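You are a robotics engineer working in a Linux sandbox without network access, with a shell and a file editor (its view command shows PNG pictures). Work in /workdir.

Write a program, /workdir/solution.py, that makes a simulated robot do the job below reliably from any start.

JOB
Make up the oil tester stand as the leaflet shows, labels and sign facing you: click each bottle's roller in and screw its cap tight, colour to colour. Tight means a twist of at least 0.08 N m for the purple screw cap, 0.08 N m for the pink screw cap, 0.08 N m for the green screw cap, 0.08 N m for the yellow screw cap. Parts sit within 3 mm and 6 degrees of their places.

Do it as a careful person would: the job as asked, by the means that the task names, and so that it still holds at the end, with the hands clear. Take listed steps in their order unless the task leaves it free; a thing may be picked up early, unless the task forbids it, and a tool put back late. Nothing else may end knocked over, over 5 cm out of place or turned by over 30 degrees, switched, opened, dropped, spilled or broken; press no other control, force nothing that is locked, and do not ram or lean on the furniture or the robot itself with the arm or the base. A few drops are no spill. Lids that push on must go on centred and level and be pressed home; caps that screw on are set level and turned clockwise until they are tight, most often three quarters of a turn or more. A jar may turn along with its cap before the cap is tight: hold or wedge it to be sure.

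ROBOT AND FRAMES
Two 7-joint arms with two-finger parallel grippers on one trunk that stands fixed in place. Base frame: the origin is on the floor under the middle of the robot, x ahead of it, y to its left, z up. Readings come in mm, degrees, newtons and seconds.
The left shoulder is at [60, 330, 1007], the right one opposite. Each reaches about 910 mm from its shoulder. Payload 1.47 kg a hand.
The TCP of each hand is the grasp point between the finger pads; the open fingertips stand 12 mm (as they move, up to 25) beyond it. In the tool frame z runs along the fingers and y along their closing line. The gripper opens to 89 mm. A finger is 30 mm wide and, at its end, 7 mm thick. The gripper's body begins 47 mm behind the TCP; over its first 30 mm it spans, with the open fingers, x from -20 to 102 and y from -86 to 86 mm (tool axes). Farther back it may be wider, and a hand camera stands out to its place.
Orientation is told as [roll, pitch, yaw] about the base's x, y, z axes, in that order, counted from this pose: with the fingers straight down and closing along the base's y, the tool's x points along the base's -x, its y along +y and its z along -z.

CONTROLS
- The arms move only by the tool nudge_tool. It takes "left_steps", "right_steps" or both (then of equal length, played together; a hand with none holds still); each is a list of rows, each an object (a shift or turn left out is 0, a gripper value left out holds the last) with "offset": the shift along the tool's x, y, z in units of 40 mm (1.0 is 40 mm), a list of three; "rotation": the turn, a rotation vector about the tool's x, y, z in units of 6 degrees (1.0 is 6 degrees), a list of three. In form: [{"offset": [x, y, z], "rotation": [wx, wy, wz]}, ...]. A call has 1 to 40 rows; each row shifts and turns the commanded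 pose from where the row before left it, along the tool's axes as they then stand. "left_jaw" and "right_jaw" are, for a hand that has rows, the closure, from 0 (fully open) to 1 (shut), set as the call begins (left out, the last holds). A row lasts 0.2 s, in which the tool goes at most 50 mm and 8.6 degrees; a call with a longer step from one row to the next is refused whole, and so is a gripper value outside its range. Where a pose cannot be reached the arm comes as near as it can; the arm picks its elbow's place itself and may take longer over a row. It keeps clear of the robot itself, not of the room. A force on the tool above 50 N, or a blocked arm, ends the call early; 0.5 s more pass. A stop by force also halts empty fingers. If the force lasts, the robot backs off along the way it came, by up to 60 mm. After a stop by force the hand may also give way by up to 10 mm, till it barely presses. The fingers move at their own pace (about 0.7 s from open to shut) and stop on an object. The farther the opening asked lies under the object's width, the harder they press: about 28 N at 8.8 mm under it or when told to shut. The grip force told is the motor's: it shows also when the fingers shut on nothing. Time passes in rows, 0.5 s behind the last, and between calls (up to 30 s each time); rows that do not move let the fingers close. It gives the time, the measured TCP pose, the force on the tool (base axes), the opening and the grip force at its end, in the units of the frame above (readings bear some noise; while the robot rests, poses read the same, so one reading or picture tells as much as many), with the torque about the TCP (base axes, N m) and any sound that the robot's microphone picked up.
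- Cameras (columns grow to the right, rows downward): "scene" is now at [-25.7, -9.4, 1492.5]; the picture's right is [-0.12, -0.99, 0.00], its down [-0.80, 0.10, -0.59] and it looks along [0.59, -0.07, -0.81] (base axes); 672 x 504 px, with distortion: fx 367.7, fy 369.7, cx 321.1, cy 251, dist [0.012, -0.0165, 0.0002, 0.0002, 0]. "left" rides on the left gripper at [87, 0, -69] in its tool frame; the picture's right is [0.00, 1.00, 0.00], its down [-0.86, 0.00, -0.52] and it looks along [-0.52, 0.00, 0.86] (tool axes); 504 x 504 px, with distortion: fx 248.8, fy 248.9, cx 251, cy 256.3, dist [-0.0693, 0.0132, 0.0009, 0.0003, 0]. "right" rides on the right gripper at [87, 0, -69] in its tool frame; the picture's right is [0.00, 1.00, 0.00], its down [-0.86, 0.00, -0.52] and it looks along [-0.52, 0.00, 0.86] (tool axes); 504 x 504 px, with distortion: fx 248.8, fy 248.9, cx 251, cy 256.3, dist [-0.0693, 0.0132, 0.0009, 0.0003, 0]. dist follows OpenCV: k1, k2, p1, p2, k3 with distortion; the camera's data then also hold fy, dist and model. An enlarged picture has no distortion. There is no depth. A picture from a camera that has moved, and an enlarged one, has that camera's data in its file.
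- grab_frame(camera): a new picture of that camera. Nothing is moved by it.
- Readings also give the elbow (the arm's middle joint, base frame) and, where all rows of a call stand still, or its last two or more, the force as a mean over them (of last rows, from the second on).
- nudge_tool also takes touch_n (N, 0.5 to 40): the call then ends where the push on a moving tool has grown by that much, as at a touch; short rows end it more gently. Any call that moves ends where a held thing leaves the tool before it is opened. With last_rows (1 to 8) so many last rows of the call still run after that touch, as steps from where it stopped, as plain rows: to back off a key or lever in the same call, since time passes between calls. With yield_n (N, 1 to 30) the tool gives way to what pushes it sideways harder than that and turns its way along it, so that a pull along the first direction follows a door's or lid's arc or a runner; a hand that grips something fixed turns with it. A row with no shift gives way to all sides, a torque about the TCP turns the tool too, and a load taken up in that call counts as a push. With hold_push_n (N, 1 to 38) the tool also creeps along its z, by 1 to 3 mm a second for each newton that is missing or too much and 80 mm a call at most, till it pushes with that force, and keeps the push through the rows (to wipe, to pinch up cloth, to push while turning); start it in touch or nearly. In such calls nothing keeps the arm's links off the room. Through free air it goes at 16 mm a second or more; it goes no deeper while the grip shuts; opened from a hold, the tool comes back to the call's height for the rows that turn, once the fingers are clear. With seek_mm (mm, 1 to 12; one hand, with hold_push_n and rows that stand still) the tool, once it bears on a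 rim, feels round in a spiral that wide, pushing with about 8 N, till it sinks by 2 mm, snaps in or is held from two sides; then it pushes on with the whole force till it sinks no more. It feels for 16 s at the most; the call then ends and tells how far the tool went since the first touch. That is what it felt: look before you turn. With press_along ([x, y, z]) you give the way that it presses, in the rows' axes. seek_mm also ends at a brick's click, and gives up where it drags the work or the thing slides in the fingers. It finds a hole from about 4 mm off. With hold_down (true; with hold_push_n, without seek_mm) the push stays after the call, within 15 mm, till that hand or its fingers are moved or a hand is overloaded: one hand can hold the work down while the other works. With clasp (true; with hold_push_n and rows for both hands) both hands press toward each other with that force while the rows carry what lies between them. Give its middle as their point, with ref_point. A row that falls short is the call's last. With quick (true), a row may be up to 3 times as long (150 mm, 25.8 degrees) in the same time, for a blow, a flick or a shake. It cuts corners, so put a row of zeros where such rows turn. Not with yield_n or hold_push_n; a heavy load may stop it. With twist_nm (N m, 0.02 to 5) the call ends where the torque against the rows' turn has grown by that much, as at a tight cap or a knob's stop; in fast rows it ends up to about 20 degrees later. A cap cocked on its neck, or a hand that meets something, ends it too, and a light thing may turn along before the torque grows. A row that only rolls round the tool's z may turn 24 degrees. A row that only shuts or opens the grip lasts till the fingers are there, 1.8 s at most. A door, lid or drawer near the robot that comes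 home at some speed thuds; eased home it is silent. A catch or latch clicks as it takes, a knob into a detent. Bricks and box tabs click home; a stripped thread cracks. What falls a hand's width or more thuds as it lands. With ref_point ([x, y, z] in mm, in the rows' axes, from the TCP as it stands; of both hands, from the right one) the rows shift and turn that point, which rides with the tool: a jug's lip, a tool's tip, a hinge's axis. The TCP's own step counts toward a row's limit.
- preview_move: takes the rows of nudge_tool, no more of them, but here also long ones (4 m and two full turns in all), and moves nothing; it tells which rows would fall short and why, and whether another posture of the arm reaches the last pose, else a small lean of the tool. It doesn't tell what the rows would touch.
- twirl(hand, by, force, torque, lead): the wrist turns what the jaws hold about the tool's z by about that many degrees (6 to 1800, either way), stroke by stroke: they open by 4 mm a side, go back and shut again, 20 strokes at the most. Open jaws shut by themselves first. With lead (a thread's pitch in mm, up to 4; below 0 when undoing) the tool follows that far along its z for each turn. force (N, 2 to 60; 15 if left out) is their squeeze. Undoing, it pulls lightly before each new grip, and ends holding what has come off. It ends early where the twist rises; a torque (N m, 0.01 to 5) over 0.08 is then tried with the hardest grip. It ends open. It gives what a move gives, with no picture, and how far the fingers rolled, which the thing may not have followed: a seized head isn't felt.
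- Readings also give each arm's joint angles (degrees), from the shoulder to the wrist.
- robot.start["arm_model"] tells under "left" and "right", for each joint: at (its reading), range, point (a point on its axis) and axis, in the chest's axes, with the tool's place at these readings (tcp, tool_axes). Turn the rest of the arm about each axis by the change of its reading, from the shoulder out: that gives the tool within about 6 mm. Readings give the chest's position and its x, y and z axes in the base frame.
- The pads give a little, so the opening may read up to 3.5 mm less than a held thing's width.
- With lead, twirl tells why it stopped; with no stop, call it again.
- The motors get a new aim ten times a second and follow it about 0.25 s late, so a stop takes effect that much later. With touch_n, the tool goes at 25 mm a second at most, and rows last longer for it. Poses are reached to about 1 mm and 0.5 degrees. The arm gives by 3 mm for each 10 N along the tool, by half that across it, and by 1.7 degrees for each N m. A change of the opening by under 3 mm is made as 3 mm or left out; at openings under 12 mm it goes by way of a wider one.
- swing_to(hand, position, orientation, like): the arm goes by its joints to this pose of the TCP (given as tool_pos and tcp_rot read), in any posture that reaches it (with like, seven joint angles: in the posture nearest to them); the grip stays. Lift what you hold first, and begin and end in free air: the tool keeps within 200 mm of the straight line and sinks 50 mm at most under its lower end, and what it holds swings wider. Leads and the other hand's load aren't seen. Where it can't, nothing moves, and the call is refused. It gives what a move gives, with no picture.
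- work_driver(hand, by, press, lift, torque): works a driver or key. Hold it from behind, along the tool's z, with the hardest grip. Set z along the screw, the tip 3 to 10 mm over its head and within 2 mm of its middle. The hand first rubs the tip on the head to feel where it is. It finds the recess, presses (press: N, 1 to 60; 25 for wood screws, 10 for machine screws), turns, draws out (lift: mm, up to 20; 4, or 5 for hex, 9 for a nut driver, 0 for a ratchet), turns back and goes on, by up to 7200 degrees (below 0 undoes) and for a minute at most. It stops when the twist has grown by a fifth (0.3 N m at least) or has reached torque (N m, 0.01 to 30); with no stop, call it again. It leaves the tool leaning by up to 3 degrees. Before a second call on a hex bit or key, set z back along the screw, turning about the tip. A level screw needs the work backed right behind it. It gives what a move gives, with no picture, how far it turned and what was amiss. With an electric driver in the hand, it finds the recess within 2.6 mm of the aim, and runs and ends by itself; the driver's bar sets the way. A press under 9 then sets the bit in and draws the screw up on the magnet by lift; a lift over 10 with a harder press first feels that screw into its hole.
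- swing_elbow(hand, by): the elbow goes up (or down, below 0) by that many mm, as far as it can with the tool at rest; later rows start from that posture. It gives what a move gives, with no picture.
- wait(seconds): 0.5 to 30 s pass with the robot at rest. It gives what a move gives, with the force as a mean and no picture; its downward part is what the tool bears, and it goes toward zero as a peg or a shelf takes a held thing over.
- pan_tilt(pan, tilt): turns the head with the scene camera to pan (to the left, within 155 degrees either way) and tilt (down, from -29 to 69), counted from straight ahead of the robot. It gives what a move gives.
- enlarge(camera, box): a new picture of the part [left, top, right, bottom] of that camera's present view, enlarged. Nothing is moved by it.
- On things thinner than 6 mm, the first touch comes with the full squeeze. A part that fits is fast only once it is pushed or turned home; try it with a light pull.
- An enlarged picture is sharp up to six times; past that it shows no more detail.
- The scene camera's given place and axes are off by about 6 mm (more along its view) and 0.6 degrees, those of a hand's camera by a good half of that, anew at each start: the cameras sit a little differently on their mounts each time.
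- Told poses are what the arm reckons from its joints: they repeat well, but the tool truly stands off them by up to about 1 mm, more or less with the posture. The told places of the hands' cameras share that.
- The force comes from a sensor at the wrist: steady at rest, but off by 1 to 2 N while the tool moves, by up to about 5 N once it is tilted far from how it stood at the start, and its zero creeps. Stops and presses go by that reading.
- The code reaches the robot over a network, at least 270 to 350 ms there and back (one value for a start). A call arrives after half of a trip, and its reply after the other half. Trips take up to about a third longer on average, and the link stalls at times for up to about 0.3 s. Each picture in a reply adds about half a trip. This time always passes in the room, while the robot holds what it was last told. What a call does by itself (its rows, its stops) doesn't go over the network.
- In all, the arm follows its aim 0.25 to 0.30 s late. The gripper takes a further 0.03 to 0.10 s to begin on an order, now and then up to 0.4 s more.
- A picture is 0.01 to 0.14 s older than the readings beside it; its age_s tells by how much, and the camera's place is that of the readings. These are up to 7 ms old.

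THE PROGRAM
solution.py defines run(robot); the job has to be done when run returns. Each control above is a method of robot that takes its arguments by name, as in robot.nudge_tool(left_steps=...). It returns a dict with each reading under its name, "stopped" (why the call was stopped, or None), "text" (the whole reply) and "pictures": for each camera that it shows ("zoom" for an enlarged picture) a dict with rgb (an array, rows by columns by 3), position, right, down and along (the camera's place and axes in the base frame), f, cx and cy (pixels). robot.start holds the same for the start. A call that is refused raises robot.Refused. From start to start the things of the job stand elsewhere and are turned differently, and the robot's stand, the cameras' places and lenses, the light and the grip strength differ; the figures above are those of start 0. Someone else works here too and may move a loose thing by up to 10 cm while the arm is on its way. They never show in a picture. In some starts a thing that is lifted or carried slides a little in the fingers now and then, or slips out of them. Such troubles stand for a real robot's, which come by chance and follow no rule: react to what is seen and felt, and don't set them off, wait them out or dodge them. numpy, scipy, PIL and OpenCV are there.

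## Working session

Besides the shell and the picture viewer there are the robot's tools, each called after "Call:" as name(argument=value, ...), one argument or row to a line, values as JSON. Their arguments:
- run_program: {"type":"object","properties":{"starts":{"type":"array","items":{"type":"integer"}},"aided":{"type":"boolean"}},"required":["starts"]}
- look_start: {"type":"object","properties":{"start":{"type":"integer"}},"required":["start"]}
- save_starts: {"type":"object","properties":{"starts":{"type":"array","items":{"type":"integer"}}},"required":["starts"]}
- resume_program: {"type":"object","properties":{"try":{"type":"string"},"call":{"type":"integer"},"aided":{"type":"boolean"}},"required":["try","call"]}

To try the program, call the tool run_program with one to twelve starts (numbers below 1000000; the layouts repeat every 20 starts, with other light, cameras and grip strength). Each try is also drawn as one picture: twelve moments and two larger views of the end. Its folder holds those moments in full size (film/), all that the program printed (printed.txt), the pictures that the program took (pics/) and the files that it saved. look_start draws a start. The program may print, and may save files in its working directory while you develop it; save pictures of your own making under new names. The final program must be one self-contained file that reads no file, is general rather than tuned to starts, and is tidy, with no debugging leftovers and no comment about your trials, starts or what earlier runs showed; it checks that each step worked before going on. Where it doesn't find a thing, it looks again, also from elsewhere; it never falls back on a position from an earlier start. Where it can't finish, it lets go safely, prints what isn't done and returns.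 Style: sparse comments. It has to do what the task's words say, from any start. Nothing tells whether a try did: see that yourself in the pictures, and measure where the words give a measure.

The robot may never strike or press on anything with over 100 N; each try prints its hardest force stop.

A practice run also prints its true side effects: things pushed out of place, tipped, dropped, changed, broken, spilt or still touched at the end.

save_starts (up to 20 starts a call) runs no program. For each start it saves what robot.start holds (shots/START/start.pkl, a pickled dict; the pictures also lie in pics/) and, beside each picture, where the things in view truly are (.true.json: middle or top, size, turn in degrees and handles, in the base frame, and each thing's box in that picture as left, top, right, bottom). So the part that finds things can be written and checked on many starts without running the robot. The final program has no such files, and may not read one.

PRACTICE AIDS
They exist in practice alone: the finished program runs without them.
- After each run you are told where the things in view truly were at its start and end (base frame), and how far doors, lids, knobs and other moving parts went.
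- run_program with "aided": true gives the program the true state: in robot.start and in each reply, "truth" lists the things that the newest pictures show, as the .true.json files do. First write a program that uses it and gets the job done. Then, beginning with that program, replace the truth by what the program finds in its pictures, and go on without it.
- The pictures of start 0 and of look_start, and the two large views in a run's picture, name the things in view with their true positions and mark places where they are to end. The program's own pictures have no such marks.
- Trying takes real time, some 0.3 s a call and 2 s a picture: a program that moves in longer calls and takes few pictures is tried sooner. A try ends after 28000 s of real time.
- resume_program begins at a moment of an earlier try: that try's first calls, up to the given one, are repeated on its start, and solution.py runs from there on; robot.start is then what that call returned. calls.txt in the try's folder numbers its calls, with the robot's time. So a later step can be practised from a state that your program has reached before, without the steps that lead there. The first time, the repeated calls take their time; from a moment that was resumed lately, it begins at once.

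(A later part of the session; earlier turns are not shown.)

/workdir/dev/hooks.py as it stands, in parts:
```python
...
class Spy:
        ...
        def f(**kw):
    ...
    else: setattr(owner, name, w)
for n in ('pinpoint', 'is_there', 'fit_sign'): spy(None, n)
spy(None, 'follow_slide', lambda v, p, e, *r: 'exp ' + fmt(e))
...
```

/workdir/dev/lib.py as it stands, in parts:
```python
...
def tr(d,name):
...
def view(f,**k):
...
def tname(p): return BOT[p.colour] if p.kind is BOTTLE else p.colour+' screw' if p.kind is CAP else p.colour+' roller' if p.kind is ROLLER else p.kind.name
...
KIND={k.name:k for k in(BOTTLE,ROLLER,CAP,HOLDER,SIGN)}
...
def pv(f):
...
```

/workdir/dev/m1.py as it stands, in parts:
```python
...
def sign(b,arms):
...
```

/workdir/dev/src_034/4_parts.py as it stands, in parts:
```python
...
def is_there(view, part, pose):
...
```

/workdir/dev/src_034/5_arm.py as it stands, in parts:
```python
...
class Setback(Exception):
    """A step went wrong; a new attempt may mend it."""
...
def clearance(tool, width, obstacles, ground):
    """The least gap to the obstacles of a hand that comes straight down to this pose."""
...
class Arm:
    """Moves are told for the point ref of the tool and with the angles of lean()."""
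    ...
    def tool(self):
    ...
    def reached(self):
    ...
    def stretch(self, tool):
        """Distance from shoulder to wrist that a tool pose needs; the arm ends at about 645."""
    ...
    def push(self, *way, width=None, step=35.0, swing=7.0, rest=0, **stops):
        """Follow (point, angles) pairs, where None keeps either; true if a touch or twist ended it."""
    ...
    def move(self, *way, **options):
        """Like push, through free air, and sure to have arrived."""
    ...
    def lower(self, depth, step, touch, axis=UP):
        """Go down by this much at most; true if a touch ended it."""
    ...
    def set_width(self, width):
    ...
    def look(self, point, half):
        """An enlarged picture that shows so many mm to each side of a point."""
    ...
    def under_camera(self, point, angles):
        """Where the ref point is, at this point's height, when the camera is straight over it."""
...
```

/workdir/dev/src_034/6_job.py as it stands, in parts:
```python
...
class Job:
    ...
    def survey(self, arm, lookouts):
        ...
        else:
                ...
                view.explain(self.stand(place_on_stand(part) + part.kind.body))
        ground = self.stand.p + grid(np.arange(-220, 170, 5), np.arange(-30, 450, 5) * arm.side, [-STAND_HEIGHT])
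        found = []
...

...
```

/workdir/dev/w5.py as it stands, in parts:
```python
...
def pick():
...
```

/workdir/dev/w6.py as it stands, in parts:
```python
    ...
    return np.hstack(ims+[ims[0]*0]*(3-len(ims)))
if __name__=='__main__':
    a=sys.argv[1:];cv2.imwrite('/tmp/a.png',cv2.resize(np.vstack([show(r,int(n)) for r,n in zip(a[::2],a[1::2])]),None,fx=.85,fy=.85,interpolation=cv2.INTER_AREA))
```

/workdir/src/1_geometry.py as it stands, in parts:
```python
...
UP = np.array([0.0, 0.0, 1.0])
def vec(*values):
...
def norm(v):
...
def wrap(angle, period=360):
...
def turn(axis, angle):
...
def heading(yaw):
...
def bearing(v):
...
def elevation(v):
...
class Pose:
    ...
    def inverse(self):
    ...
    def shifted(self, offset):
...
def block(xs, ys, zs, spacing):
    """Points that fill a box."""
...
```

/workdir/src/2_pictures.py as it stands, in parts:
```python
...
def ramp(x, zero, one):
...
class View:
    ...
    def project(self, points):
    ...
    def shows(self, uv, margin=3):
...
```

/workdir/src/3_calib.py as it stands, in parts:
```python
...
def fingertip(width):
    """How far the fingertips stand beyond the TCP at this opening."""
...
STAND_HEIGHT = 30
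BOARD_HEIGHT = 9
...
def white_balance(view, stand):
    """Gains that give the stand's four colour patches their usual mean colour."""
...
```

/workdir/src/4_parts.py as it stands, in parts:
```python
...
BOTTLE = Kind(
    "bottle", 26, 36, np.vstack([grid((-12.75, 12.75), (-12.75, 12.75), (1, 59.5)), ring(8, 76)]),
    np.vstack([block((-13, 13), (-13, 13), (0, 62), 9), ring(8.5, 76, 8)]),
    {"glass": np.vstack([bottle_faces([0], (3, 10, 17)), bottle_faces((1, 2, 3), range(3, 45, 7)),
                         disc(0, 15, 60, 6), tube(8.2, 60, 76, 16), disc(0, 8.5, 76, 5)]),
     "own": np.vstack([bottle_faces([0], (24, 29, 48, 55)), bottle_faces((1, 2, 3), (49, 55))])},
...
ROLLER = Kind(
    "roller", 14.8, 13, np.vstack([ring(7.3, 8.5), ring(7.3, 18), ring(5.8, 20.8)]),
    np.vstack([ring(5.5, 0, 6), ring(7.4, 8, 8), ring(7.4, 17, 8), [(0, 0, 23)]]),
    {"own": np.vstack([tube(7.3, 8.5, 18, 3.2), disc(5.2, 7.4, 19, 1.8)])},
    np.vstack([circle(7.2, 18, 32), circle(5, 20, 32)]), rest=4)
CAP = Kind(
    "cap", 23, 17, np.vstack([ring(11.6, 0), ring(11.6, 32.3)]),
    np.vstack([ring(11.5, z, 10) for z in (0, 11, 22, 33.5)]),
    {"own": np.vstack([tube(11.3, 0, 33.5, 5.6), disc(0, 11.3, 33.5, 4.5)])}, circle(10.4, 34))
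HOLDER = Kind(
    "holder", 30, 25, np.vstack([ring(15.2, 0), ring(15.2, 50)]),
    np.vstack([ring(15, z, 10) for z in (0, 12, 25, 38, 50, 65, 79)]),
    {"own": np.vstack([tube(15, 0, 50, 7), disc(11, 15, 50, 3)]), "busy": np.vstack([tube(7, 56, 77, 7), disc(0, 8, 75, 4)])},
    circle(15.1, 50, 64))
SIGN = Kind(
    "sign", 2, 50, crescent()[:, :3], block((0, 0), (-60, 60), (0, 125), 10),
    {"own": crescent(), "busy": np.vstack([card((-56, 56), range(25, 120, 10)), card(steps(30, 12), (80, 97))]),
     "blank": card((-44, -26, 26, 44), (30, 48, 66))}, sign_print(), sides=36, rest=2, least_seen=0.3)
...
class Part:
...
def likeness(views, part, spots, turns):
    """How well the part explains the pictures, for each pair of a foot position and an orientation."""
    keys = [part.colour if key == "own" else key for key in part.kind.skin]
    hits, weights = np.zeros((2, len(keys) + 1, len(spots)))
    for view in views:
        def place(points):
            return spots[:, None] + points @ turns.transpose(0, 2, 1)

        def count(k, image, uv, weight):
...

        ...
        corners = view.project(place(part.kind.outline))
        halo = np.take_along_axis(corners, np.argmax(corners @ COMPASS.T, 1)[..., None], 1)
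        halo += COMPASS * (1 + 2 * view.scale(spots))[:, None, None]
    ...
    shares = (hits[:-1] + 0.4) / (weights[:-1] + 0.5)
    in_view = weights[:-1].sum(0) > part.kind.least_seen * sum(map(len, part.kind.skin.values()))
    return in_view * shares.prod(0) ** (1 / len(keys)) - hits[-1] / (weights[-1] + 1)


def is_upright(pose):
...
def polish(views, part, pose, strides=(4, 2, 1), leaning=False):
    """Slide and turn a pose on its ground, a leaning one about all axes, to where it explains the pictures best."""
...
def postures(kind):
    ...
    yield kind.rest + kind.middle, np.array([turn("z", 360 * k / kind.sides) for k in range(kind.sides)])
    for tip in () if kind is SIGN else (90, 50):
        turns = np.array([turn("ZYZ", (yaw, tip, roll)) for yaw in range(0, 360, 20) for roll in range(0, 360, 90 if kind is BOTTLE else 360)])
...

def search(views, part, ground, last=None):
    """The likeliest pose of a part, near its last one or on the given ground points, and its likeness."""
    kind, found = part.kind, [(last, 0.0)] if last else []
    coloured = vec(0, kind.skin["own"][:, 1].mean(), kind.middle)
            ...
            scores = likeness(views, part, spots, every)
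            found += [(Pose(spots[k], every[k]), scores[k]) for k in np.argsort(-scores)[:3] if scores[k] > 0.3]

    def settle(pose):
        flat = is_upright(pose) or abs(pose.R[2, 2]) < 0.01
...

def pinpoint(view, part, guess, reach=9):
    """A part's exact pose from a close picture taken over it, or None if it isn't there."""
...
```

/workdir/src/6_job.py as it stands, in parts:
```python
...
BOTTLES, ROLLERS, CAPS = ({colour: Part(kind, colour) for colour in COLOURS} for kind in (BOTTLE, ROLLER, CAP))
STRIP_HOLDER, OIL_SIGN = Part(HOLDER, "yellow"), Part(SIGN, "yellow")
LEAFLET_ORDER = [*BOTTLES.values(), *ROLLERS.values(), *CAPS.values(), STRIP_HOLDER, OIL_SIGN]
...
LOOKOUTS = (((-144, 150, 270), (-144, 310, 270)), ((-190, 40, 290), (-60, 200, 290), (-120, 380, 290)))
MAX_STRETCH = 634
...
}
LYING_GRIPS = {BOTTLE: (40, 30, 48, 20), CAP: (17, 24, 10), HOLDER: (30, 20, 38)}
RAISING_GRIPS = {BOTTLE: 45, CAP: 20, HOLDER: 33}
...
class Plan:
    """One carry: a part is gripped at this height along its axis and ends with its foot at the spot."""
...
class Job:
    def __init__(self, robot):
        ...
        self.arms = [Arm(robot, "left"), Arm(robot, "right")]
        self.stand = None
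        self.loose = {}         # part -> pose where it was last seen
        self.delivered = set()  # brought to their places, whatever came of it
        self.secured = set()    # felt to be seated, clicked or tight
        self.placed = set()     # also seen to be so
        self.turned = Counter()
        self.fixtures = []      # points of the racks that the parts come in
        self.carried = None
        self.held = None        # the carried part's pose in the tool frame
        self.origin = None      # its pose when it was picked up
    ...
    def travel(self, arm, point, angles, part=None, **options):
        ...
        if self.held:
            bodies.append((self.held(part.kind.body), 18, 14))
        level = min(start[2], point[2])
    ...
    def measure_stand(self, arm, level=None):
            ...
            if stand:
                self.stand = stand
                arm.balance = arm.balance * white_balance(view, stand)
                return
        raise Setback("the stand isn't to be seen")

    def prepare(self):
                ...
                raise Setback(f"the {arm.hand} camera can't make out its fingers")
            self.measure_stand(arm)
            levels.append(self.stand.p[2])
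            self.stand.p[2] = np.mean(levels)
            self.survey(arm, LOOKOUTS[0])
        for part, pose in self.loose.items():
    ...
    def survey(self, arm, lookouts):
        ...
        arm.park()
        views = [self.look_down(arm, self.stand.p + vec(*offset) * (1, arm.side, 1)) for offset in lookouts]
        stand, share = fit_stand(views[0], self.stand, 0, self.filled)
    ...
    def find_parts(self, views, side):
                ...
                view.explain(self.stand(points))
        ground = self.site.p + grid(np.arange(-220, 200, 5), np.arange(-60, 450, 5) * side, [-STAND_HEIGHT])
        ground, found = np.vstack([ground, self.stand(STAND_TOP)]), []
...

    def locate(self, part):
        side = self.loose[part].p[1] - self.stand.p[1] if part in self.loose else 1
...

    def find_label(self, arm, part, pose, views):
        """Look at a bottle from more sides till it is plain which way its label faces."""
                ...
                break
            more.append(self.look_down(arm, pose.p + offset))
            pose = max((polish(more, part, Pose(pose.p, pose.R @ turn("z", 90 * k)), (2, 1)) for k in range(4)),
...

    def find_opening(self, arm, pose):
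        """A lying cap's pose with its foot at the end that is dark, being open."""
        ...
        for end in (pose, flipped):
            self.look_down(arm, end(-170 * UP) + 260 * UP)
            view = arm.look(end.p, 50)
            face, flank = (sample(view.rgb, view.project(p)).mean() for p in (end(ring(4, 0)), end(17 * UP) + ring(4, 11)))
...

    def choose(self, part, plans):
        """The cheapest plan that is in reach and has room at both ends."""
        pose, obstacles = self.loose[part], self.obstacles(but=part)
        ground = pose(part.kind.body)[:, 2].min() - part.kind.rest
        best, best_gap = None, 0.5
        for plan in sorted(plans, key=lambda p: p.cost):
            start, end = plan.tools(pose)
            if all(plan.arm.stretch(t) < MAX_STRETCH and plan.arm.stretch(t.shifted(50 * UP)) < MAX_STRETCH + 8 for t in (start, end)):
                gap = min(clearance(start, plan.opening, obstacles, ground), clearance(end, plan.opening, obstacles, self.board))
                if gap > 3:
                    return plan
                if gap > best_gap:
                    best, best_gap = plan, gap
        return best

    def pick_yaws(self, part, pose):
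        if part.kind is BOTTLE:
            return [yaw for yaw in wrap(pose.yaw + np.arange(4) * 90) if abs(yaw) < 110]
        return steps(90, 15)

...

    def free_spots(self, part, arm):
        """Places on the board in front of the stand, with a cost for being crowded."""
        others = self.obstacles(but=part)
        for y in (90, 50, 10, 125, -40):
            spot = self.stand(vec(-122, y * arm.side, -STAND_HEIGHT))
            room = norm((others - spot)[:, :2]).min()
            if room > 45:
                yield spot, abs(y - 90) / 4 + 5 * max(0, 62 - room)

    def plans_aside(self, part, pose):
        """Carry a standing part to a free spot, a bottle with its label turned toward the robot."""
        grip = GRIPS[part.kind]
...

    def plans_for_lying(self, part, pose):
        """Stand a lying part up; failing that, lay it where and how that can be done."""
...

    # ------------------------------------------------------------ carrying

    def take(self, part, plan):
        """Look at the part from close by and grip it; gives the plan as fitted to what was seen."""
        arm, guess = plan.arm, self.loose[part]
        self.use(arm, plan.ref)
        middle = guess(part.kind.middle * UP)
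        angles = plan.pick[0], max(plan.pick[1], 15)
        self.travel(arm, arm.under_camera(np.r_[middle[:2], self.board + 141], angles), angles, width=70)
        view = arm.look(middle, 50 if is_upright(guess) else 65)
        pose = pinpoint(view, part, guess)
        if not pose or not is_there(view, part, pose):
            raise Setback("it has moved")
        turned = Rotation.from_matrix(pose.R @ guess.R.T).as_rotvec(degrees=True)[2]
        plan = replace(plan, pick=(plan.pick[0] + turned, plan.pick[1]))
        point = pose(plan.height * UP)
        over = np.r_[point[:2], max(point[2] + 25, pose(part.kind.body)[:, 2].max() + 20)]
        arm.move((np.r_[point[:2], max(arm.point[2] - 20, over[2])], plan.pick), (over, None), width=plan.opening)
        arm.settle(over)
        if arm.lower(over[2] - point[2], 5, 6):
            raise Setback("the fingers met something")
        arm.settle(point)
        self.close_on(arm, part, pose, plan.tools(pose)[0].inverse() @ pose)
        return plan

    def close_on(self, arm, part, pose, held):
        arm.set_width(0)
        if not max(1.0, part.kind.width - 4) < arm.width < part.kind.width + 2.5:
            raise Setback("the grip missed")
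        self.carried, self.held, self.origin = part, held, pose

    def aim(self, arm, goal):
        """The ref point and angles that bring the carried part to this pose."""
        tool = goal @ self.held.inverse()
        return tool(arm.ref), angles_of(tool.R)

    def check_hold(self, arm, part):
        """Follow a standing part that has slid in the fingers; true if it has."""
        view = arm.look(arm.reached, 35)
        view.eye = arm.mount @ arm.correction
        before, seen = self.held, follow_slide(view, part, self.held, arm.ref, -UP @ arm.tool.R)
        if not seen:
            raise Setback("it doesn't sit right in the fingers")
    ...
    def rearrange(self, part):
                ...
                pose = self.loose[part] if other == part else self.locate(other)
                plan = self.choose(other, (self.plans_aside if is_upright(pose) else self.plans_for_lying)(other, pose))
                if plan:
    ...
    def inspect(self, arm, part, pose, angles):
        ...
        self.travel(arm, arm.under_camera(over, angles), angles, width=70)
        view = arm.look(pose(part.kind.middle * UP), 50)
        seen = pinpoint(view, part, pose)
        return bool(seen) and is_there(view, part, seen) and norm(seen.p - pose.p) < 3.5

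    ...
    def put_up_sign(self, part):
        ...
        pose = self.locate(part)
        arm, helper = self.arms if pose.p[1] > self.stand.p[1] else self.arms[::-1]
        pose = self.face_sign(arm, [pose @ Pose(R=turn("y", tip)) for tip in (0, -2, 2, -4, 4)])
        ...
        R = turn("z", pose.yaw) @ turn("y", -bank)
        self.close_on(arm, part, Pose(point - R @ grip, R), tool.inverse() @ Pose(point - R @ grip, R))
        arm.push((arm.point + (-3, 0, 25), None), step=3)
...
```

View /tmp/a.png

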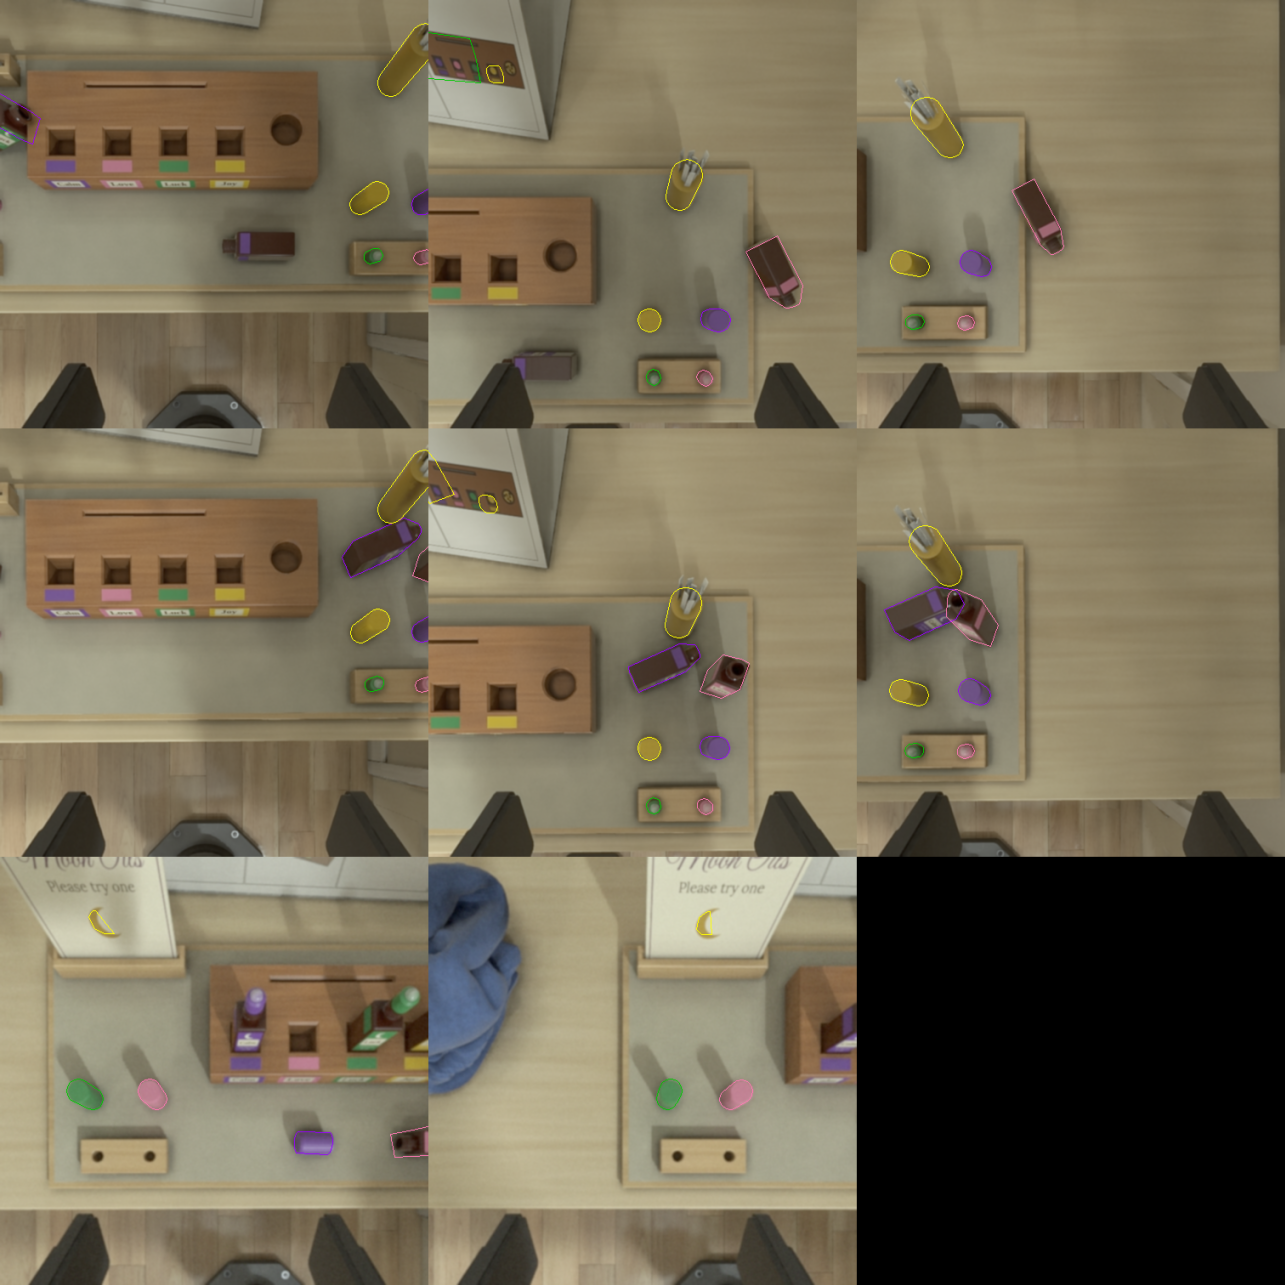

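```bash
cd /workdir && cat > dev/edit.py <<'EOF'
P='/workdir/src/4_parts.py'; J='/workdir/src/6_job.py'; C='/workdir/src/3_calib.py'; V='/workdir/src/2_pictures.py'; G='/workdir/src/1_geometry.py'; A='/workdir/src/5_arm.py'; H='/workdir/dev/hooks.py'
def sub(f, a, b, n=1):
    s=open(f).read(); assert s.count(a)>=1, (f,a); assert n==0 or s.count(a)==n,(f,a,s.count(a)); open(f,'w').write(s.replace(a,b))
def between(f, a, b, new):
    s=open(f).read(); i=s.index(a); k=s.index(b,i); open(f,'w').write(s[:i]+new+s[k:])
EOF
cd dev && python3 - <<'EOF'
from edit import *
sub(P,'''    hits, weights = np.zeros((2, len(keys) + 1, len(spots)))
''','''    hits, weights = np.zeros((2, len(keys) + 1, len(spots)))
    in_view = 0
''')
sub(P,'''        halo = np.take_along_axis(''','''        in_view += view.shows(corners).mean(1)
        halo = np.take_along_axis(''')
sub(P,'''    in_view = weights[:-1].sum(0) > part.kind.least_seen * sum(map(len, part.kind.skin.values()))
    return in_view * shares.prod(0) ** (1 / len(keys)) - hits[-1] / (weights[-1] + 1)
''','''    facing = weights[:-1].sum(0) > part.kind.least_seen * sum(map(len, part.kind.skin.values()))
    return facing * ramp(in_view, 0.5, 1) * shares.prod(0) ** (1 / len(keys)) - hits[-1] / (weights[-1] + 1)
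''')
between(P,'    def settle(pose):','def pinpoint','''    def variants(pose):
        if is_upright(pose) or abs(pose.R[2, 2]) < 0.01:
            yield polish(views, part, pose)
        if not is_upright(pose):
            pose, score = polish(views, part, pose, leaning=True)
            yield pose, (score - 0.05) * (not is_upright(pose))

    pose, score = max((v for pose in found for v in variants(pose)), key=lambda v: v[1], default=(None, 0.0))
    if pose and not is_upright(pose):
        ray = pose(kind.middle * UP) - np.mean([view.eye.p for view in views], 0)
        beside_board, lower_score = max(variants(pose.shifted(-BOARD_HEIGHT * ray / ray[2])), key=lambda v: v[1])
        if lower_score > score + 0.03 and pose(kind.outline)[:, 2].min() > ground[:, 2].min() - 3:
            return beside_board, lower_score
    return pose, score


''')
sub(P,"kind, found = part.kind, [(last, 0.0)] if last else []","kind, found = part.kind, [last] if last else []")
sub(P,"found += [(Pose(spots[k], every[k]), scores[k]) for k","found += [Pose(spots[k], every[k]) for k")

sub(J,"np.arange(-220, 200, 5), np.arange(-60, 450, 5)","np.arange(-220, 170, 5), np.arange(-30, 450, 5)")
sub(J,'''LYING_GRIPS = {BOTTLE: (40, 30, 48, 20), CAP: (17, 24, 10), HOLDER: (30, 20, 38)}''',
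'''LYING_GRIPS = {BOTTLE: (40, 30, 48, 20, 56, 10, 63, 2), CAP: (17, 24, 10, 31, 3), HOLDER: (30, 20, 38, 10, 46, 2)}''')
sub(J,'''        self.stand = None
''','''        self.stand = None
        self.site = None        # where the stand was first found
''')
sub(J,'''        self.turned = Counter()
''','''        self.turned = Counter()
        self.misses = Counter()  # picks that failed
        self.chance = np.random.default_rng(0)
''')
sub(J,"bodies.append((self.held(part.kind.body), 18, 14))","bodies.append((self.held(part.kind.body), 18, 14 + 0.6 * part.kind.middle))")
sub(J,'''                self.stand = stand
                arm.balance = arm.balance * white_balance(view, stand)
                return
''','''                self.stand = stand
                return view
''')
sub(J,'''            self.measure_stand(arm)
            levels.append(self.stand.p[2])
            self.stand.p[2] = np.mean(levels)
''','''            arm.balance = white_balance(self.measure_stand(arm), self.stand)
            levels.append(self.stand.p[2])
            self.stand.p[2] = np.mean(levels)
            self.site = self.stand
''')
sub(J,"views = [self.look_down(arm, self.stand.p + vec(*offset) * (1, arm.side, 1)) for offset in lookouts]","views = [self.look_down(arm, self.site.p + vec(*offset) * (1, arm.side, 1)) for offset in lookouts]")
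between(J,'    def locate(','    def find_label','''    def arms_by_side(self, point):
        return self.arms if point[1] > self.site.p[1] else self.arms[::-1]

    def locate(self, part):
        """Survey till the part is found; after repeated misses the search begins elsewhere."""
        ways = list(product(LOOKOUTS, self.arms_by_side(self.loose.get(part, self.site).p)))
        first = self.misses[part] // 2 % len(ways)
        for lookouts, arm in ways[first:] + ways[:first]:
            views, found = self.survey(arm, lookouts)
            if part in found:
                pose = self.loose[part]
                if part.kind is BOTTLE and is_upright(pose):
                    self.loose[part] = self.find_label(part, pose, views)
                if part.kind is CAP and not is_upright(pose):
                    self.loose[part] = self.find_opening(pose)
                return self.loose[part]
        self.loose.pop(part, None)
        raise Setback("it isn't to be seen")

''')
sub(J,"def find_label(self, arm, part, pose, views):","def find_label(self, part, pose, views):")
sub(J,"more.append(self.look_down(arm, pose.p + offset))","more.append(self.look_down(self.arms_by_side(pose.p + offset)[0], pose.p + offset))")
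sub(J,"def find_opening(self, arm, pose):","def find_opening(self, pose):")
sub(J,'''            self.look_down(arm, end(-170 * UP) + 260 * UP)
''','''            camera = end(-170 * UP) + 260 * UP
            arm = self.arms_by_side(camera)[0]
            self.look_down(arm, camera)
''')
sub(J,"arm, helper = self.arms if pose.p[1] > self.stand.p[1] else self.arms[::-1]","arm, helper = self.arms_by_side(pose.p)")
between(J,'    def choose(','    def pick_yaws','''    def choose(self, part, plans):
        """The cheapest plan that is in reach and has room at both ends; after misses, other plans get their turn."""
        pose, obstacles = self.loose[part], self.obstacles(but=part)
        ground = pose(part.kind.outline)[:, 2].min() if not is_upright(pose) else pose.p[2] - part.kind.rest
        doubt = 25 * max(self.misses[part] - 1, 0)
        best, best_gap = None, 0.5
        for plan in sorted(plans, key=lambda p: p.cost + self.chance.uniform(0, doubt)):
            start, end = plan.tools(pose)
            if all(plan.arm.stretch(t) < MAX_STRETCH and plan.arm.stretch(t.shifted(50 * UP)) < MAX_STRETCH + 8 for t in (start, end)):
                gap = clearance(start, plan.opening, obstacles, ground)
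                if gap > best_gap:
                    gap = min(gap, clearance(end, plan.opening, obstacles, self.board - 2))
                if gap > 3:
                    return plan
                if gap > best_gap:
                    best, best_gap = plan, gap
        return best

''')
between(J,'    def free_spots(','    def plans_aside','''    def free_spots(self, part, arm):
        """The two best places on the board in front of the stand, with a cost for being crowded."""
        others, spots = self.obstacles(but=part), []
        for y in (90, 50, 10, 120, -40):
            spot = self.site(vec(-110, y * arm.side, -STAND_HEIGHT))
            room = norm((others - spot)[:, :2]).min()
            if room > 40:
                spots.append((spot, abs(y - 90) / 4 + 5 * max(0, 54 - room)))
        return sorted(spots, key=lambda s: s[1])[:2]

''')
between(J,'    def plans_for_lying(','    # ------------------------------------------------------------ carrying','''    def plans_for_fallen(self, part, pose):
        """Stand a lying or leaning part up; failing that, lay it where and how that can be done."""
        kind, top, slope = part.kind, bearing(pose.R[:, 2]), elevation(pose.R[:, 2])
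        across = np.ptp(pose(kind.outline) @ heading(top + 90))

        def ref(tilt, bank, opening):
            tilt, bank = np.radians(np.abs([tilt, bank]))
            deepest = kind.width / 2 - 2.5 - 15 * np.sin(tilt) - (opening / 2 + 3) * np.sin(bank)
            return 0, 0, fingertip(kind.width) - deepest / np.cos(tilt) / np.cos(bank)

        for arm, (flip, sense) in product(self.arms, ((0, 1), (180, -1))):
            yaw, inward = wrap(top + flip), -90 * arm.side
            for spot, cost in self.free_spots(part, arm) if abs(yaw) < 125 else ():
                cost += abs(yaw) / 3 + 500 * (arm.side * (pose.p - self.stand.p)[1] < -100)
                for tilt in range(-30, 61, 15):
                    end, opening = tilt + sense * (90 - slope), across + 16
                    if -31 < end < 61:
                        yield Plan(arm, RAISING_GRIPS[kind], ref(tilt if slope < 15 else 0, 0, opening), opening, (yaw, tilt),
                                   (inward * np.sign(end), end), spot, cost + abs(tilt) + abs(end))
                foot = spot + kind.width / 2 * UP - kind.middle * heading(inward)
                for (rank, height), tilt, bank, extra in product(enumerate(LYING_GRIPS[kind]), (10, 25, 35, -8, 48),
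                                                                 (0, -11, 11, -21, 21), (16, 8)):
                    end, opening = tilt - sense * slope, across + extra
                    if -20 < end < 55:
                        yield Plan(arm, height, ref(max(tilt, end, key=abs), bank, opening), opening, (yaw, tilt, bank),
                                   (wrap(inward + flip), end), foot, 300 + cost + 10 * rank + abs(tilt - 10) + 3 * abs(bank) - 3 * extra)

''')
sub(J,"self.plans_for_lying","self.plans_for_fallen")
between(J,'    def take(','    def aim(','''    def take(self, part, plan):
        """Look at the part from close by and grip it; gives the plan as fitted to what was seen."""
        arm, guess = plan.arm, self.loose[part]
        self.misses[part] += 1
        self.use(arm, plan.ref)
        middle = guess(part.kind.middle * UP)
        angles = plan.pick[0], np.clip(plan.pick[1], 15, 45)
        self.travel(arm, arm.under_camera(np.r_[middle[:2], self.board + 141], angles), angles, width=70)
        pose = pinpoint(arm.look(middle, 50 if is_upright(guess) else 65), part, guess)
        if not pose:
            raise Setback("it has moved")
        turned = Rotation.from_matrix(pose.R @ guess.R.T).as_rotvec(degrees=True)[2]
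        plan = replace(plan, pick=(plan.pick[0] + turned, *plan.pick[1:]))
        point = pose(plan.height * UP)
        over = np.r_[point[:2], max(point[2] + 25, pose(part.kind.body)[:, 2].max() + 20)]
        if is_upright(pose):
            arm.move((np.r_[point[:2], max(arm.point[2] - 20, over[2])], plan.pick), (over, None), width=plan.opening)
            arm.settle(over)
            if arm.lower(over[2] - point[2], 5, 6):
                raise Setback("the fingers met something")
            arm.settle(point)
        else:
            self.travel(arm, over + 30 * UP, plan.pick, width=plan.opening)
            arm.move((over, None))
            arm.settle(over)
            if arm.lower(over[2] - point[2] + 5, 3, 5):
                if arm.reached[2] > point[2] + 11:
                    raise Setback("the fingers met something")
                arm.push((arm.point + 2.5 * UP, None), rest=1)
        self.close_on(arm, part, pose, (plan.tools(pose)[0] if is_upright(pose) else arm.tool).inverse() @ pose)
        self.misses[part] = 0
        return plan

    def close_on(self, arm, part, pose, held):
        arm.set_width(0)
        widest = part.kind.width + 2.5 if is_upright(pose) else 1.45 * part.kind.width
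        if not max(1.0, part.kind.width - 4) < arm.width < widest:
            raise Setback("the grip missed")
        self.carried, self.held, self.origin = part, held, pose

''')
sub(J,'''        view = arm.look(pose(part.kind.middle * UP), 50)
        seen = pinpoint(view, part, pose)
        return bool(seen) and is_there(view, part, seen) and norm(seen.p - pose.p) < 3.5''','''        seen = pinpoint(arm.look(pose(part.kind.middle * UP), 50), part, pose)
        return bool(seen) and norm(seen.p - pose.p) < 3.5''')
sub(H,"('pinpoint', 'is_there', 'fit_sign')","('pinpoint', 'fit_sign')")
EOF
export OMP_NUM_THREADS=1; time python3 w5.py | grep -v "sign True 104"
```

```text
105 surveys
time [4.56 8.05]
bottle up 70 score [0.63 0.73 0.82] err [1.1 2.3 8.9]
bottle flat 42 score [0.65 0.73 0.89] err [ 2.5   4.98 68.8 ]
bottle lean 14 score [0.67 0.71 0.84] err [2.85 3.58 3.9 ]
bottle absent max 0.83
roller up 147 score [0.67 0.77 0.85] err [1.2  1.94 3.8 ]
roller flat 4 score [0.   0.27 0.93] err [  7.1 701.7 999. ]
roller absent max 0.47
cap up 167 score [0.87 0.93 0.97] err [1.2 2.  7.7]
cap flat 15 score [0.87 0.95 0.99] err [1.4  2.16 2.4 ]
cap absent max 0.54
holder up 36 score [0.7  0.74 0.83] err [1.2 1.6 2. ]
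holder flat 18 score [0.59 0.73 0.9 ] err [ 2.2  4.5 40.1]
holder lean 4 score [0.74 0.74 0.74] err [ 8.6  11.82 13.2 ]
holder absent max 0.59
sign up 48 score [0.76 0.84 0.9 ] err [ 1.6   3.23 10.1 ]
sign lean 6 score [0. 0. 0.] err [999. 999. 999.]
sign absent max 0.8
/032_start2 84 green bottle True 0 [739, 219, 787] 0.73 8.9 0
/032_start2 84 sign True 0 [809, 255, 813] 0.76 10.1 0
/032_start2 84 purple roller True 0 [602, 225, 764] 0.84 3.8 140
/032_start2 84 yellow roller True 0 [602, 280, 764] 0.88 3.5 160
/032_start2 139 purple bottle False 90 [805, 48, 762] 0.63 26.4 90
/032_start2 139 green bottle False 0 [739, 220, 787] 0.71 191.8 46
/032_start2 139 purple roller True 90 [811, 7, 762] 0.0 999 None
/032_start2 146 purple bottle False 90 [805, 48, 762] 0.83 33.6 38
/032_start2 153 purple bottle False 90 [805, 48, 762] 0.83 34.0 38
/032_start2 180 purple bottle True 90 [805, 48, 762] 0.77 68.8 52
035_start42 29 holder True 101 [871, -246, 757] 0.74 8.6 90
035_start42 32 holder True 101 [871, -246, 757] 0.74 8.6 90
035_start42 133 holder True 100 [873, -246, 757] 0.75 8.6 90
035_start44 27 sign False 0 [810, 255, 813] 0.8 47.0 0
035_start44 428 holder True 90 [604, 43, 764] 0.59 40.1 42
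035_start46 105 green bottle False 67 [737, 190, 775] 0.65 65.0 46
035_start46 228 holder True 101 [872, -244, 757] 0.8 13.2 68
real	3m15.361s
user	5m45.210s
sys	0m21.259s
```

```bash
cd /workdir/dev && python3 - <<'EOF'
from edit import *
sub(P,"for tip in () if kind is SIGN else (90, 50):","for tip in () if kind in (ROLLER, SIGN) else (90, 50):")
EOF
cat > mc.py <<'EOF'
from lib import *
from multiprocessing import Pool
def make():
    j=Job.__new__(Job);j.stand=j.site=Pose((737,10,779));j.delivered=set();j.misses=Counter();j.chance=np.random.default_rng(0);j.arms=[]
    for h,s in (('left',1),('right',-1)):
        a=Arm.__new__(Arm);a.hand,a.side,a.shoulder=h,s,vec(60,330*s,1007);j.arms.append(a)
    L={BOTTLES['purple']:(732,-200),BOTTLES['pink']:(735,-275),BOTTLES['green']:(732,220),BOTTLES['yellow']:(735,295),CAPS['purple']:(665,-270),CAPS['pink']:(665,220),CAPS['green']:(665,290),CAPS['yellow']:(665,-200),
       ROLLERS['purple']:(602,225),ROLLERS['yellow']:(602,280),ROLLERS['green']:(602,-205),ROLLERS['pink']:(602,-260),STRIP_HOLDER:(802,-235),OIL_SIGN:(809,255)}
    j.loose={p:Pose((*xy,749+p.kind.rest)) for p,xy in L.items()}
    j.fixtures=[block((584,620),(207,298),(755,761),6),block((584,620),(-278,-187),(755,761),6),j.loose[OIL_SIGN](block((-10,10),(-68,68),(4,16),7))]
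    return j
def plan_for(j,part):
    pose=j.loose[part]
    if is_upright(pose):
        p=j.choose(part,j.plans_to_stand(part,pose))
        if p: return 'S',p
    p=j.choose(part,(j.plans_aside if is_upright(pose) else j.plans_for_fallen)(part,pose))
    if p: return ('a' if is_upright(pose) else 'R' if abs(p.place[1]-p.pick[1])>80 else 'l'),p
    return None,None
def apply(j,part,p):
    s,e=p.tools(j.loose[part]);q=e@s.inverse()@j.loose[part]
    if not is_upright(q) and part.kind is BOTTLE:
        ax=q.R[:,2];q=Pose(q.p,turn('ZYZ',(bearing(ax),90,90*round(np.random.uniform(0,4)))))
    j.loose[part]=q
def one(seed):
    rng=np.random.default_rng(seed);j=make();part=[*BOTTLES.values(),STRIP_HOLDER,*CAPS.values()][[0,1,2,3,0,1,2,3,4,4,5+seed%4][seed%11]]
    for p in LEAFLET_ORDER[:LEAFLET_ORDER.index(part)]: j.delivered.add(p);del j.loose[p]
    o=j.loose[part].p;O=j.obstacles(but=part);k=part.kind
    for _ in range(999):
        if seed%5==0 and k is BOTTLE: pose=Pose(o+(*rng.normal(0,12,2),0),turn('z',rng.uniform(-180,180)))
        else: pose=Pose(np.r_[o[:2]+rng.normal(0,20,2),749+k.width/2],turn('ZYZ',(rng.uniform(-180,180),90,90*rng.integers(4))))
        q=pose.inverse()(O)
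        if not np.any((abs(q[:,:2]).max(1)<k.width/2+1)&(q[:,2]>-2)&(q[:,2]<k.body[:,2].max()-2)) and abs(pose(30*UP)[1]-10)>163: break
    j.loose[part]=pose;seq='';t0=time.time();first=None
    for step in range(8):
        c,p=plan_for(j,part)
        if not c:
            m={o:q(o.kind.middle*UP) for o,q in j.loose.items()}
            for other in sorted(m,key=lambda p:norm(m[p]-m[part]))[1:]:
                if other.kind in LYING_GRIPS and norm(m[other]-m[part])<130:
                    p=j.choose(other,j.plans_aside(other,j.loose[other]))
                    if p: apply(j,other,p);c='n';break
            if not c: seq+='X';break
        elif c!='S': apply(j,part,p);first=first or p
        seq+=c
        if c=='S': break
    return seq,str(part),pose(k.middle*UP)[:2].round(),round(bearing(pose.R[:,2]) if not is_upright(pose) else pose.yaw),first and (first.arm.hand[0],first.height,vec(*first.pick).round(),vec(*first.place).round()),time.time()-t0
if __name__=='__main__':
    with Pool(2) as P: R=P.map(one,range(int(sys.argv[1])),1)
    print(Counter(r[0] for r in R).most_common(),'time',np.percentile([r[-1] for r in R],[50,100]))
    for r in R:
        if not r[0].endswith('S') or 'n' in r[0] or len(sys.argv)>2: print(*r[:-1])
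EOF
export OMP_NUM_THREADS=1; time python3 mc.py 220
```

```text
[('lRS', 131), ('RS', 30), ('lRaS', 24), ('aS', 16), ('S', 16), ('RaS', 3)] time [0.11 4.37]
real	0m28.793s
user	0m42.999s
sys	0m11.217s
```

```bash
cd /workdir/dev && export OMP_NUM_THREADS=1; python3 mc.py 110 v | grep -v "^S\|^aS" | sed 's/array//g; s/  */ /g' | cut -c1-110 | sort | awk 'NR%2==0'
```

```text
RS green cap [666. 308.] 68 ('l', 20, ([ 68., -30.]), ([-90., 60.]))
RS holder [ 769. -249.] -156 ('r', 33, ([24., 60.]), ([-90., -30.]))
RS holder [ 808. -212.] -109 ('r', 33, ([71., 60.]), ([-90., -30.]))
RS holder [ 842. -251.] -138 ('r', 33, ([42., 60.]), ([-90., -30.]))
RS pink bottle [ 721. -287.] -112 ('r', 45, ([68., 60.]), ([-90., -30.]))
RS pink bottle [ 733. -336.] -93 ('r', 45, ([-93., -30.]), ([90., 60.]))
RS pink bottle [ 762. -290.] -102 ('r', 45, ([78., 60.]), ([-90., -30.]))
RS yellow bottle [708. 301.] 101 ('l', 45, ([-79., 60.]), ([ 90., -30.]))
RS yellow bottle [731. 370.] 117 ('l', 45, ([-63., 60.]), ([ 90., -30.]))
RaS yellow bottle [722. 342.] 115 ('l', 45, ([-65., 60.]), ([ 90., -30.]))
RaS yellow bottle [764. 278.] 108 ('l', 45, ([-72., 60.]), ([ 90., -30.]))
lRS green bottle [700. 241.] 135 ('l', 56, ([-45., 35., -11.]), ([90., 35.]))
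lRS green bottle [709. 199.] -131 ('l', 30, ([49., 10., 0.]), ([90., 10.]))
lRS green bottle [719. 259.] 123 ('l', 10, ([-57., 10., 11.]), ([90., 10.]))
lRS green bottle [727. 238.] 46 ('l', 30, ([46., 25., 0.]), ([-90., 25.]))
lRS green bottle [738. 228.] 42 ('l', 40, ([ 42., 25., -11.]), ([-90., 25.]))
lRS green bottle [758. 201.] -22 ('l', 40, ([-22., 35., 11.]), ([-90., 35.]))
lRS holder [ 778. -284.] -65 ('r', 30, ([-65., 10., 0.]), ([90., 10.]))
lRS holder [ 792. -236.] 129 ('r', 30, ([-51., 25., 0.]), ([-90., 25.]))
lRS holder [ 798. -240.] -81 ('r', 30, ([-81., 10., 11.]), ([90., 10.]))
lRS holder [ 806. -215.] 37 ('r', 30, ([37., 25., 0.]), ([90., 25.]))
lRS holder [ 810. -227.] 7 ('r', 20, ([ 7., 10., 0.]), ([90., 10.]))
lRS holder [ 818. -208.] 64 ('r', 30, ([64., 35., 0.]), ([90., 35.]))
lRS holder [ 835. -272.] 1 ('r', 30, ([ 1., 25., 0.]), ([90., 25.]))
lRS pink bottle [ 693. -282.] -146 ('r', 10, ([34., 10., 0.]), ([-90., 10.]))
lRS pink bottle [ 731. -257.] 156 ('r', 40, ([-24., 10., 0.]), ([-90., 10.]))
lRS pink bottle [ 771. -223.] 38 ('r', 20, ([38., 25., 0.]), ([90., 25.]))
lRS pink cap [655. 212.] -45 ('l', 17, ([-45., 10., 0.]), ([-90., 10.]))
lRS pink cap [682. 259.] 90 ('l', 17, ([90., 10., 0.]), ([-90., 10.]))
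lRS purple bottle [ 707. -213.] -118 ('r', 20, ([62., 10., 0.]), ([-90., 10.]))
lRS purple bottle [ 716. -196.] -89 ('r', 40, ([-89., 10., 0.]), ([90., 10.]))
lRS purple bottle [ 730. -219.] -121 ('r', 30, ([ 59., 10., -11.]), ([-90., 10.]))
lRS purple bottle [ 744. -202.] 105 ('r', 40, ([-75., 10., 0.]), ([-90., 10.]))
lRS purple bottle [ 770. -207.] 4 ('r', 30, ([ 4., 10., -11.]), ([90., 10.]))
lRS purple bottle [ 783. -182.] 48 ('r', 40, ([ 48., 10., -21.]), ([90., 10.]))
lRS purple cap [ 702. -295.] 22 ('r', 17, ([22., 10., 0.]), ([90., 10.]))
lRS yellow bottle [722. 261.] -92 ('l', 40, ([88., 10., 0.]), ([90., 10.]))
lRS yellow bottle [727. 276.] -136 ('l', 40, ([44., 25., 0.]), ([90., 25.]))
lRS yellow bottle [733. 237.] -79 ('l', 40, ([-79., 10., 0.]), ([-90., 10.]))
lRS yellow bottle [759. 310.] 73 ('l', 30, ([ 73., 10., -11.]), ([-90., 10.]))
lRaS green bottle [708. 214.] 103 ('l', 20, ([-77., 10., 0.]), ([90., 10.]))
lRaS green bottle [727. 209.] -82 ('l', 40, ([-82., 10., 0.]), ([-90., 10.]))
lRaS green bottle [736. 217.] 26 ('l', 48, ([26., 35., 0.]), ([-90., 35.]))
lRaS pink bottle [ 734. -284.] -136 ('r', 40, ([44., 10., 0.]), ([-90., 10.]))
lRaS pink bottle [ 792. -300.] -15 ('r', 40, ([-15., 48., 0.]), ([90., 48.]))
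lRaS purple bottle [ 717. -224.] -155 ('r', 30, ([ 25., 10., -21.]), ([-90., 10.]))
lRaS purple bottle [ 794. -200.] 18 ('r', 2, ([ 18., 10., -11.]), ([90., 10.]))
```

```bash
cd /workdir/dev && python3 - <<'EOF'
from edit import *
sub(J,'''                for tilt in range(-30, 61, 15):
                    end, opening = tilt + sense * (90 - slope), across + 16
                    if -31 < end < 61:
                        yield Plan(arm, RAISING_GRIPS[kind], ref(tilt if slope < 15 else 0, 0, opening), opening, (yaw, tilt),
                                   (inward * np.sign(end), end), spot, cost + abs(tilt) + abs(end))
''','''                for tilt in range(-30, 46, 15) if slope > 30 or abs(wrap(top - inward)) < 40 else ():
                    end, opening = tilt + sense * (90 - slope), across + 16
                    if 0 < end < 65:
                        yield Plan(arm, RAISING_GRIPS[kind], ref(tilt * (slope < 15), 0, opening), opening, (yaw, tilt),
                                   (inward, end), spot, cost + abs(tilt) + end)
''')
between(J,'    def take(','    def close_on(','''    def take(self, part, plan):
        """Look at the part from close by and grip it; gives the plan as fitted to what was seen."""
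        arm, guess = plan.arm, self.loose[part]
        self.misses[part] += 1
        middle = guess(part.kind.middle * UP)
        if is_upright(guess):
            self.use(arm, plan.ref)
            self.travel(arm, arm.under_camera(np.r_[middle[:2], self.board + 141], plan.pick), plan.pick, width=70)
            pose = pinpoint(arm.look(middle, 50), part, guess)
        else:
            pose = pinpoint(self.look_down(arm, np.r_[middle[:2], self.board + 255]), part, guess)
            self.use(arm, plan.ref)
        if not pose:
            raise Setback("it has moved")
        turned = Rotation.from_matrix(pose.R @ guess.R.T).as_rotvec(degrees=True)[2]
        plan = replace(plan, pick=(plan.pick[0] + turned, *plan.pick[1:]))
        point = pose(plan.height * UP)
        over = np.r_[point[:2], max(point[2] + 25, pose(part.kind.body)[:, 2].max() + 20)]
        arm.move((np.r_[point[:2], max(arm.point[2] - 20 * is_upright(pose), over[2])], plan.pick), (over, None), width=plan.opening)
        arm.settle(over)
        if is_upright(pose):
            if arm.lower(over[2] - point[2], 5, 6):
                raise Setback("the fingers met something")
            arm.settle(point)
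            self.close_on(arm, part, pose, plan.tools(pose)[0])
        else:
            # How low a fallen part lies is felt rather than seen.
            if arm.lower(over[2] - point[2] + 5, 3, 5):
                if arm.reached[2] > point[2] + 11:
                    raise Setback("the fingers met something")
                arm.push((arm.point + 2.5 * UP, None), rest=1)
            self.close_on(arm, part, pose, arm.tool)
        self.misses[part] = 0
        return plan

''')
sub(J,"def close_on(self, arm, part, pose, held):","def close_on(self, arm, part, pose, tool):")
sub(J,"self.carried, self.held, self.origin = part, held, pose","self.carried, self.held, self.origin = part, tool.inverse() @ pose, pose")
sub(J,'''        self.close_on(arm, part, Pose(point - R @ grip, R), tool.inverse() @ Pose(point - R @ grip, R))''','''        self.close_on(arm, part, Pose(point - R @ grip, R), tool)''')
EOF
export OMP_NUM_THREADS=1; python3 mc.py 220; cat > w7.py <<'EOF'
from lib import *
from multiprocessing import Pool
def one(f):
    name=f.split('/')[-1].split('_')[1];kind=KIND[name.split('-')[-1]];part=Part(kind,name.split('-')[0] if '-' in name else 'yellow')
    w=f.split('_')[-1][:-4];reach=9
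    if w=='place':
        if kind not in(CAP,ROLLER): return
        part=BOTTLES[part.colour];kind=BOTTLE;reach=4
    v=pv(f);t=tr(v.d,tname(part))
    if not t or t['tilt']>2: return
    z=v.stand.p[2]+t['foot_top_z'][0]-779
    g=Pose((*t['centre'][:2],z),turn('z',t['yaw']+90 if kind is BOTTLE else 0))
    if w!='place' and norm(v.project(g(kind.middle*UP))-252)>60: return
    p=pinpoint(v,part,g.shifted((1.5,-1.5,0)),reach)
    return (name.split('-')[-1],w),(norm(p.p-g.p) if p else 99),likeness([v],part,g.p[None],g.R[None])[0],f
if __name__=='__main__':
    F=[f for w in('take','inspect','place') for f in sorted(glob.glob(f'/workdir/runs/034_*/*_{w}.pkl'))]
    with Pool(2) as P: R=[r for r in P.map(one,F) if r]
    for key in sorted({r[0] for r in R}):
        A=np.array([r[1:3] for r in R if r[0]==key]);print(key,len(A),'err',np.percentile(A[:,0],[50,90,100]),'like',np.percentile(A[:,1],[0,10,50]))
EOF
python3 w7.py
```

```text
[('lRS', 150), ('lRaS', 38), ('aS', 16), ('S', 16)] time [0.12 4.05]
('bottle', 'inspect') 48 err [0.72 1.31 2.14] like [0.43 0.69 0.77]
('bottle', 'take') 50 err [0.59 1.11 1.45] like [0.65 0.7  0.79]
('cap', 'inspect') 48 err [0.95 2.01 2.73] like [0.54 0.74 0.89]
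('cap', 'place') 48 err [1.22 1.94 3.25] like [0.16 0.33 0.49]
('cap', 'take') 52 err [0.54 1.25 1.75] like [0.83 0.93 0.99]
('holder', 'inspect') 12 err [1.56 1.96 2.54] like [0.01 0.14 0.31]
('holder', 'take') 14 err [0.62 1.11 1.17] like [0.28 0.29 0.36]
('roller', 'inspect') 48 err [0.74 1.58 2.27] like [0.36 0.73 0.97]
('roller', 'place') 48 err [0.83 1.57 2.23] like [0.61 0.67 0.76]
('roller', 'take') 48 err [0.58 1.09 1.55] like [0.84 0.94 0.99]
```

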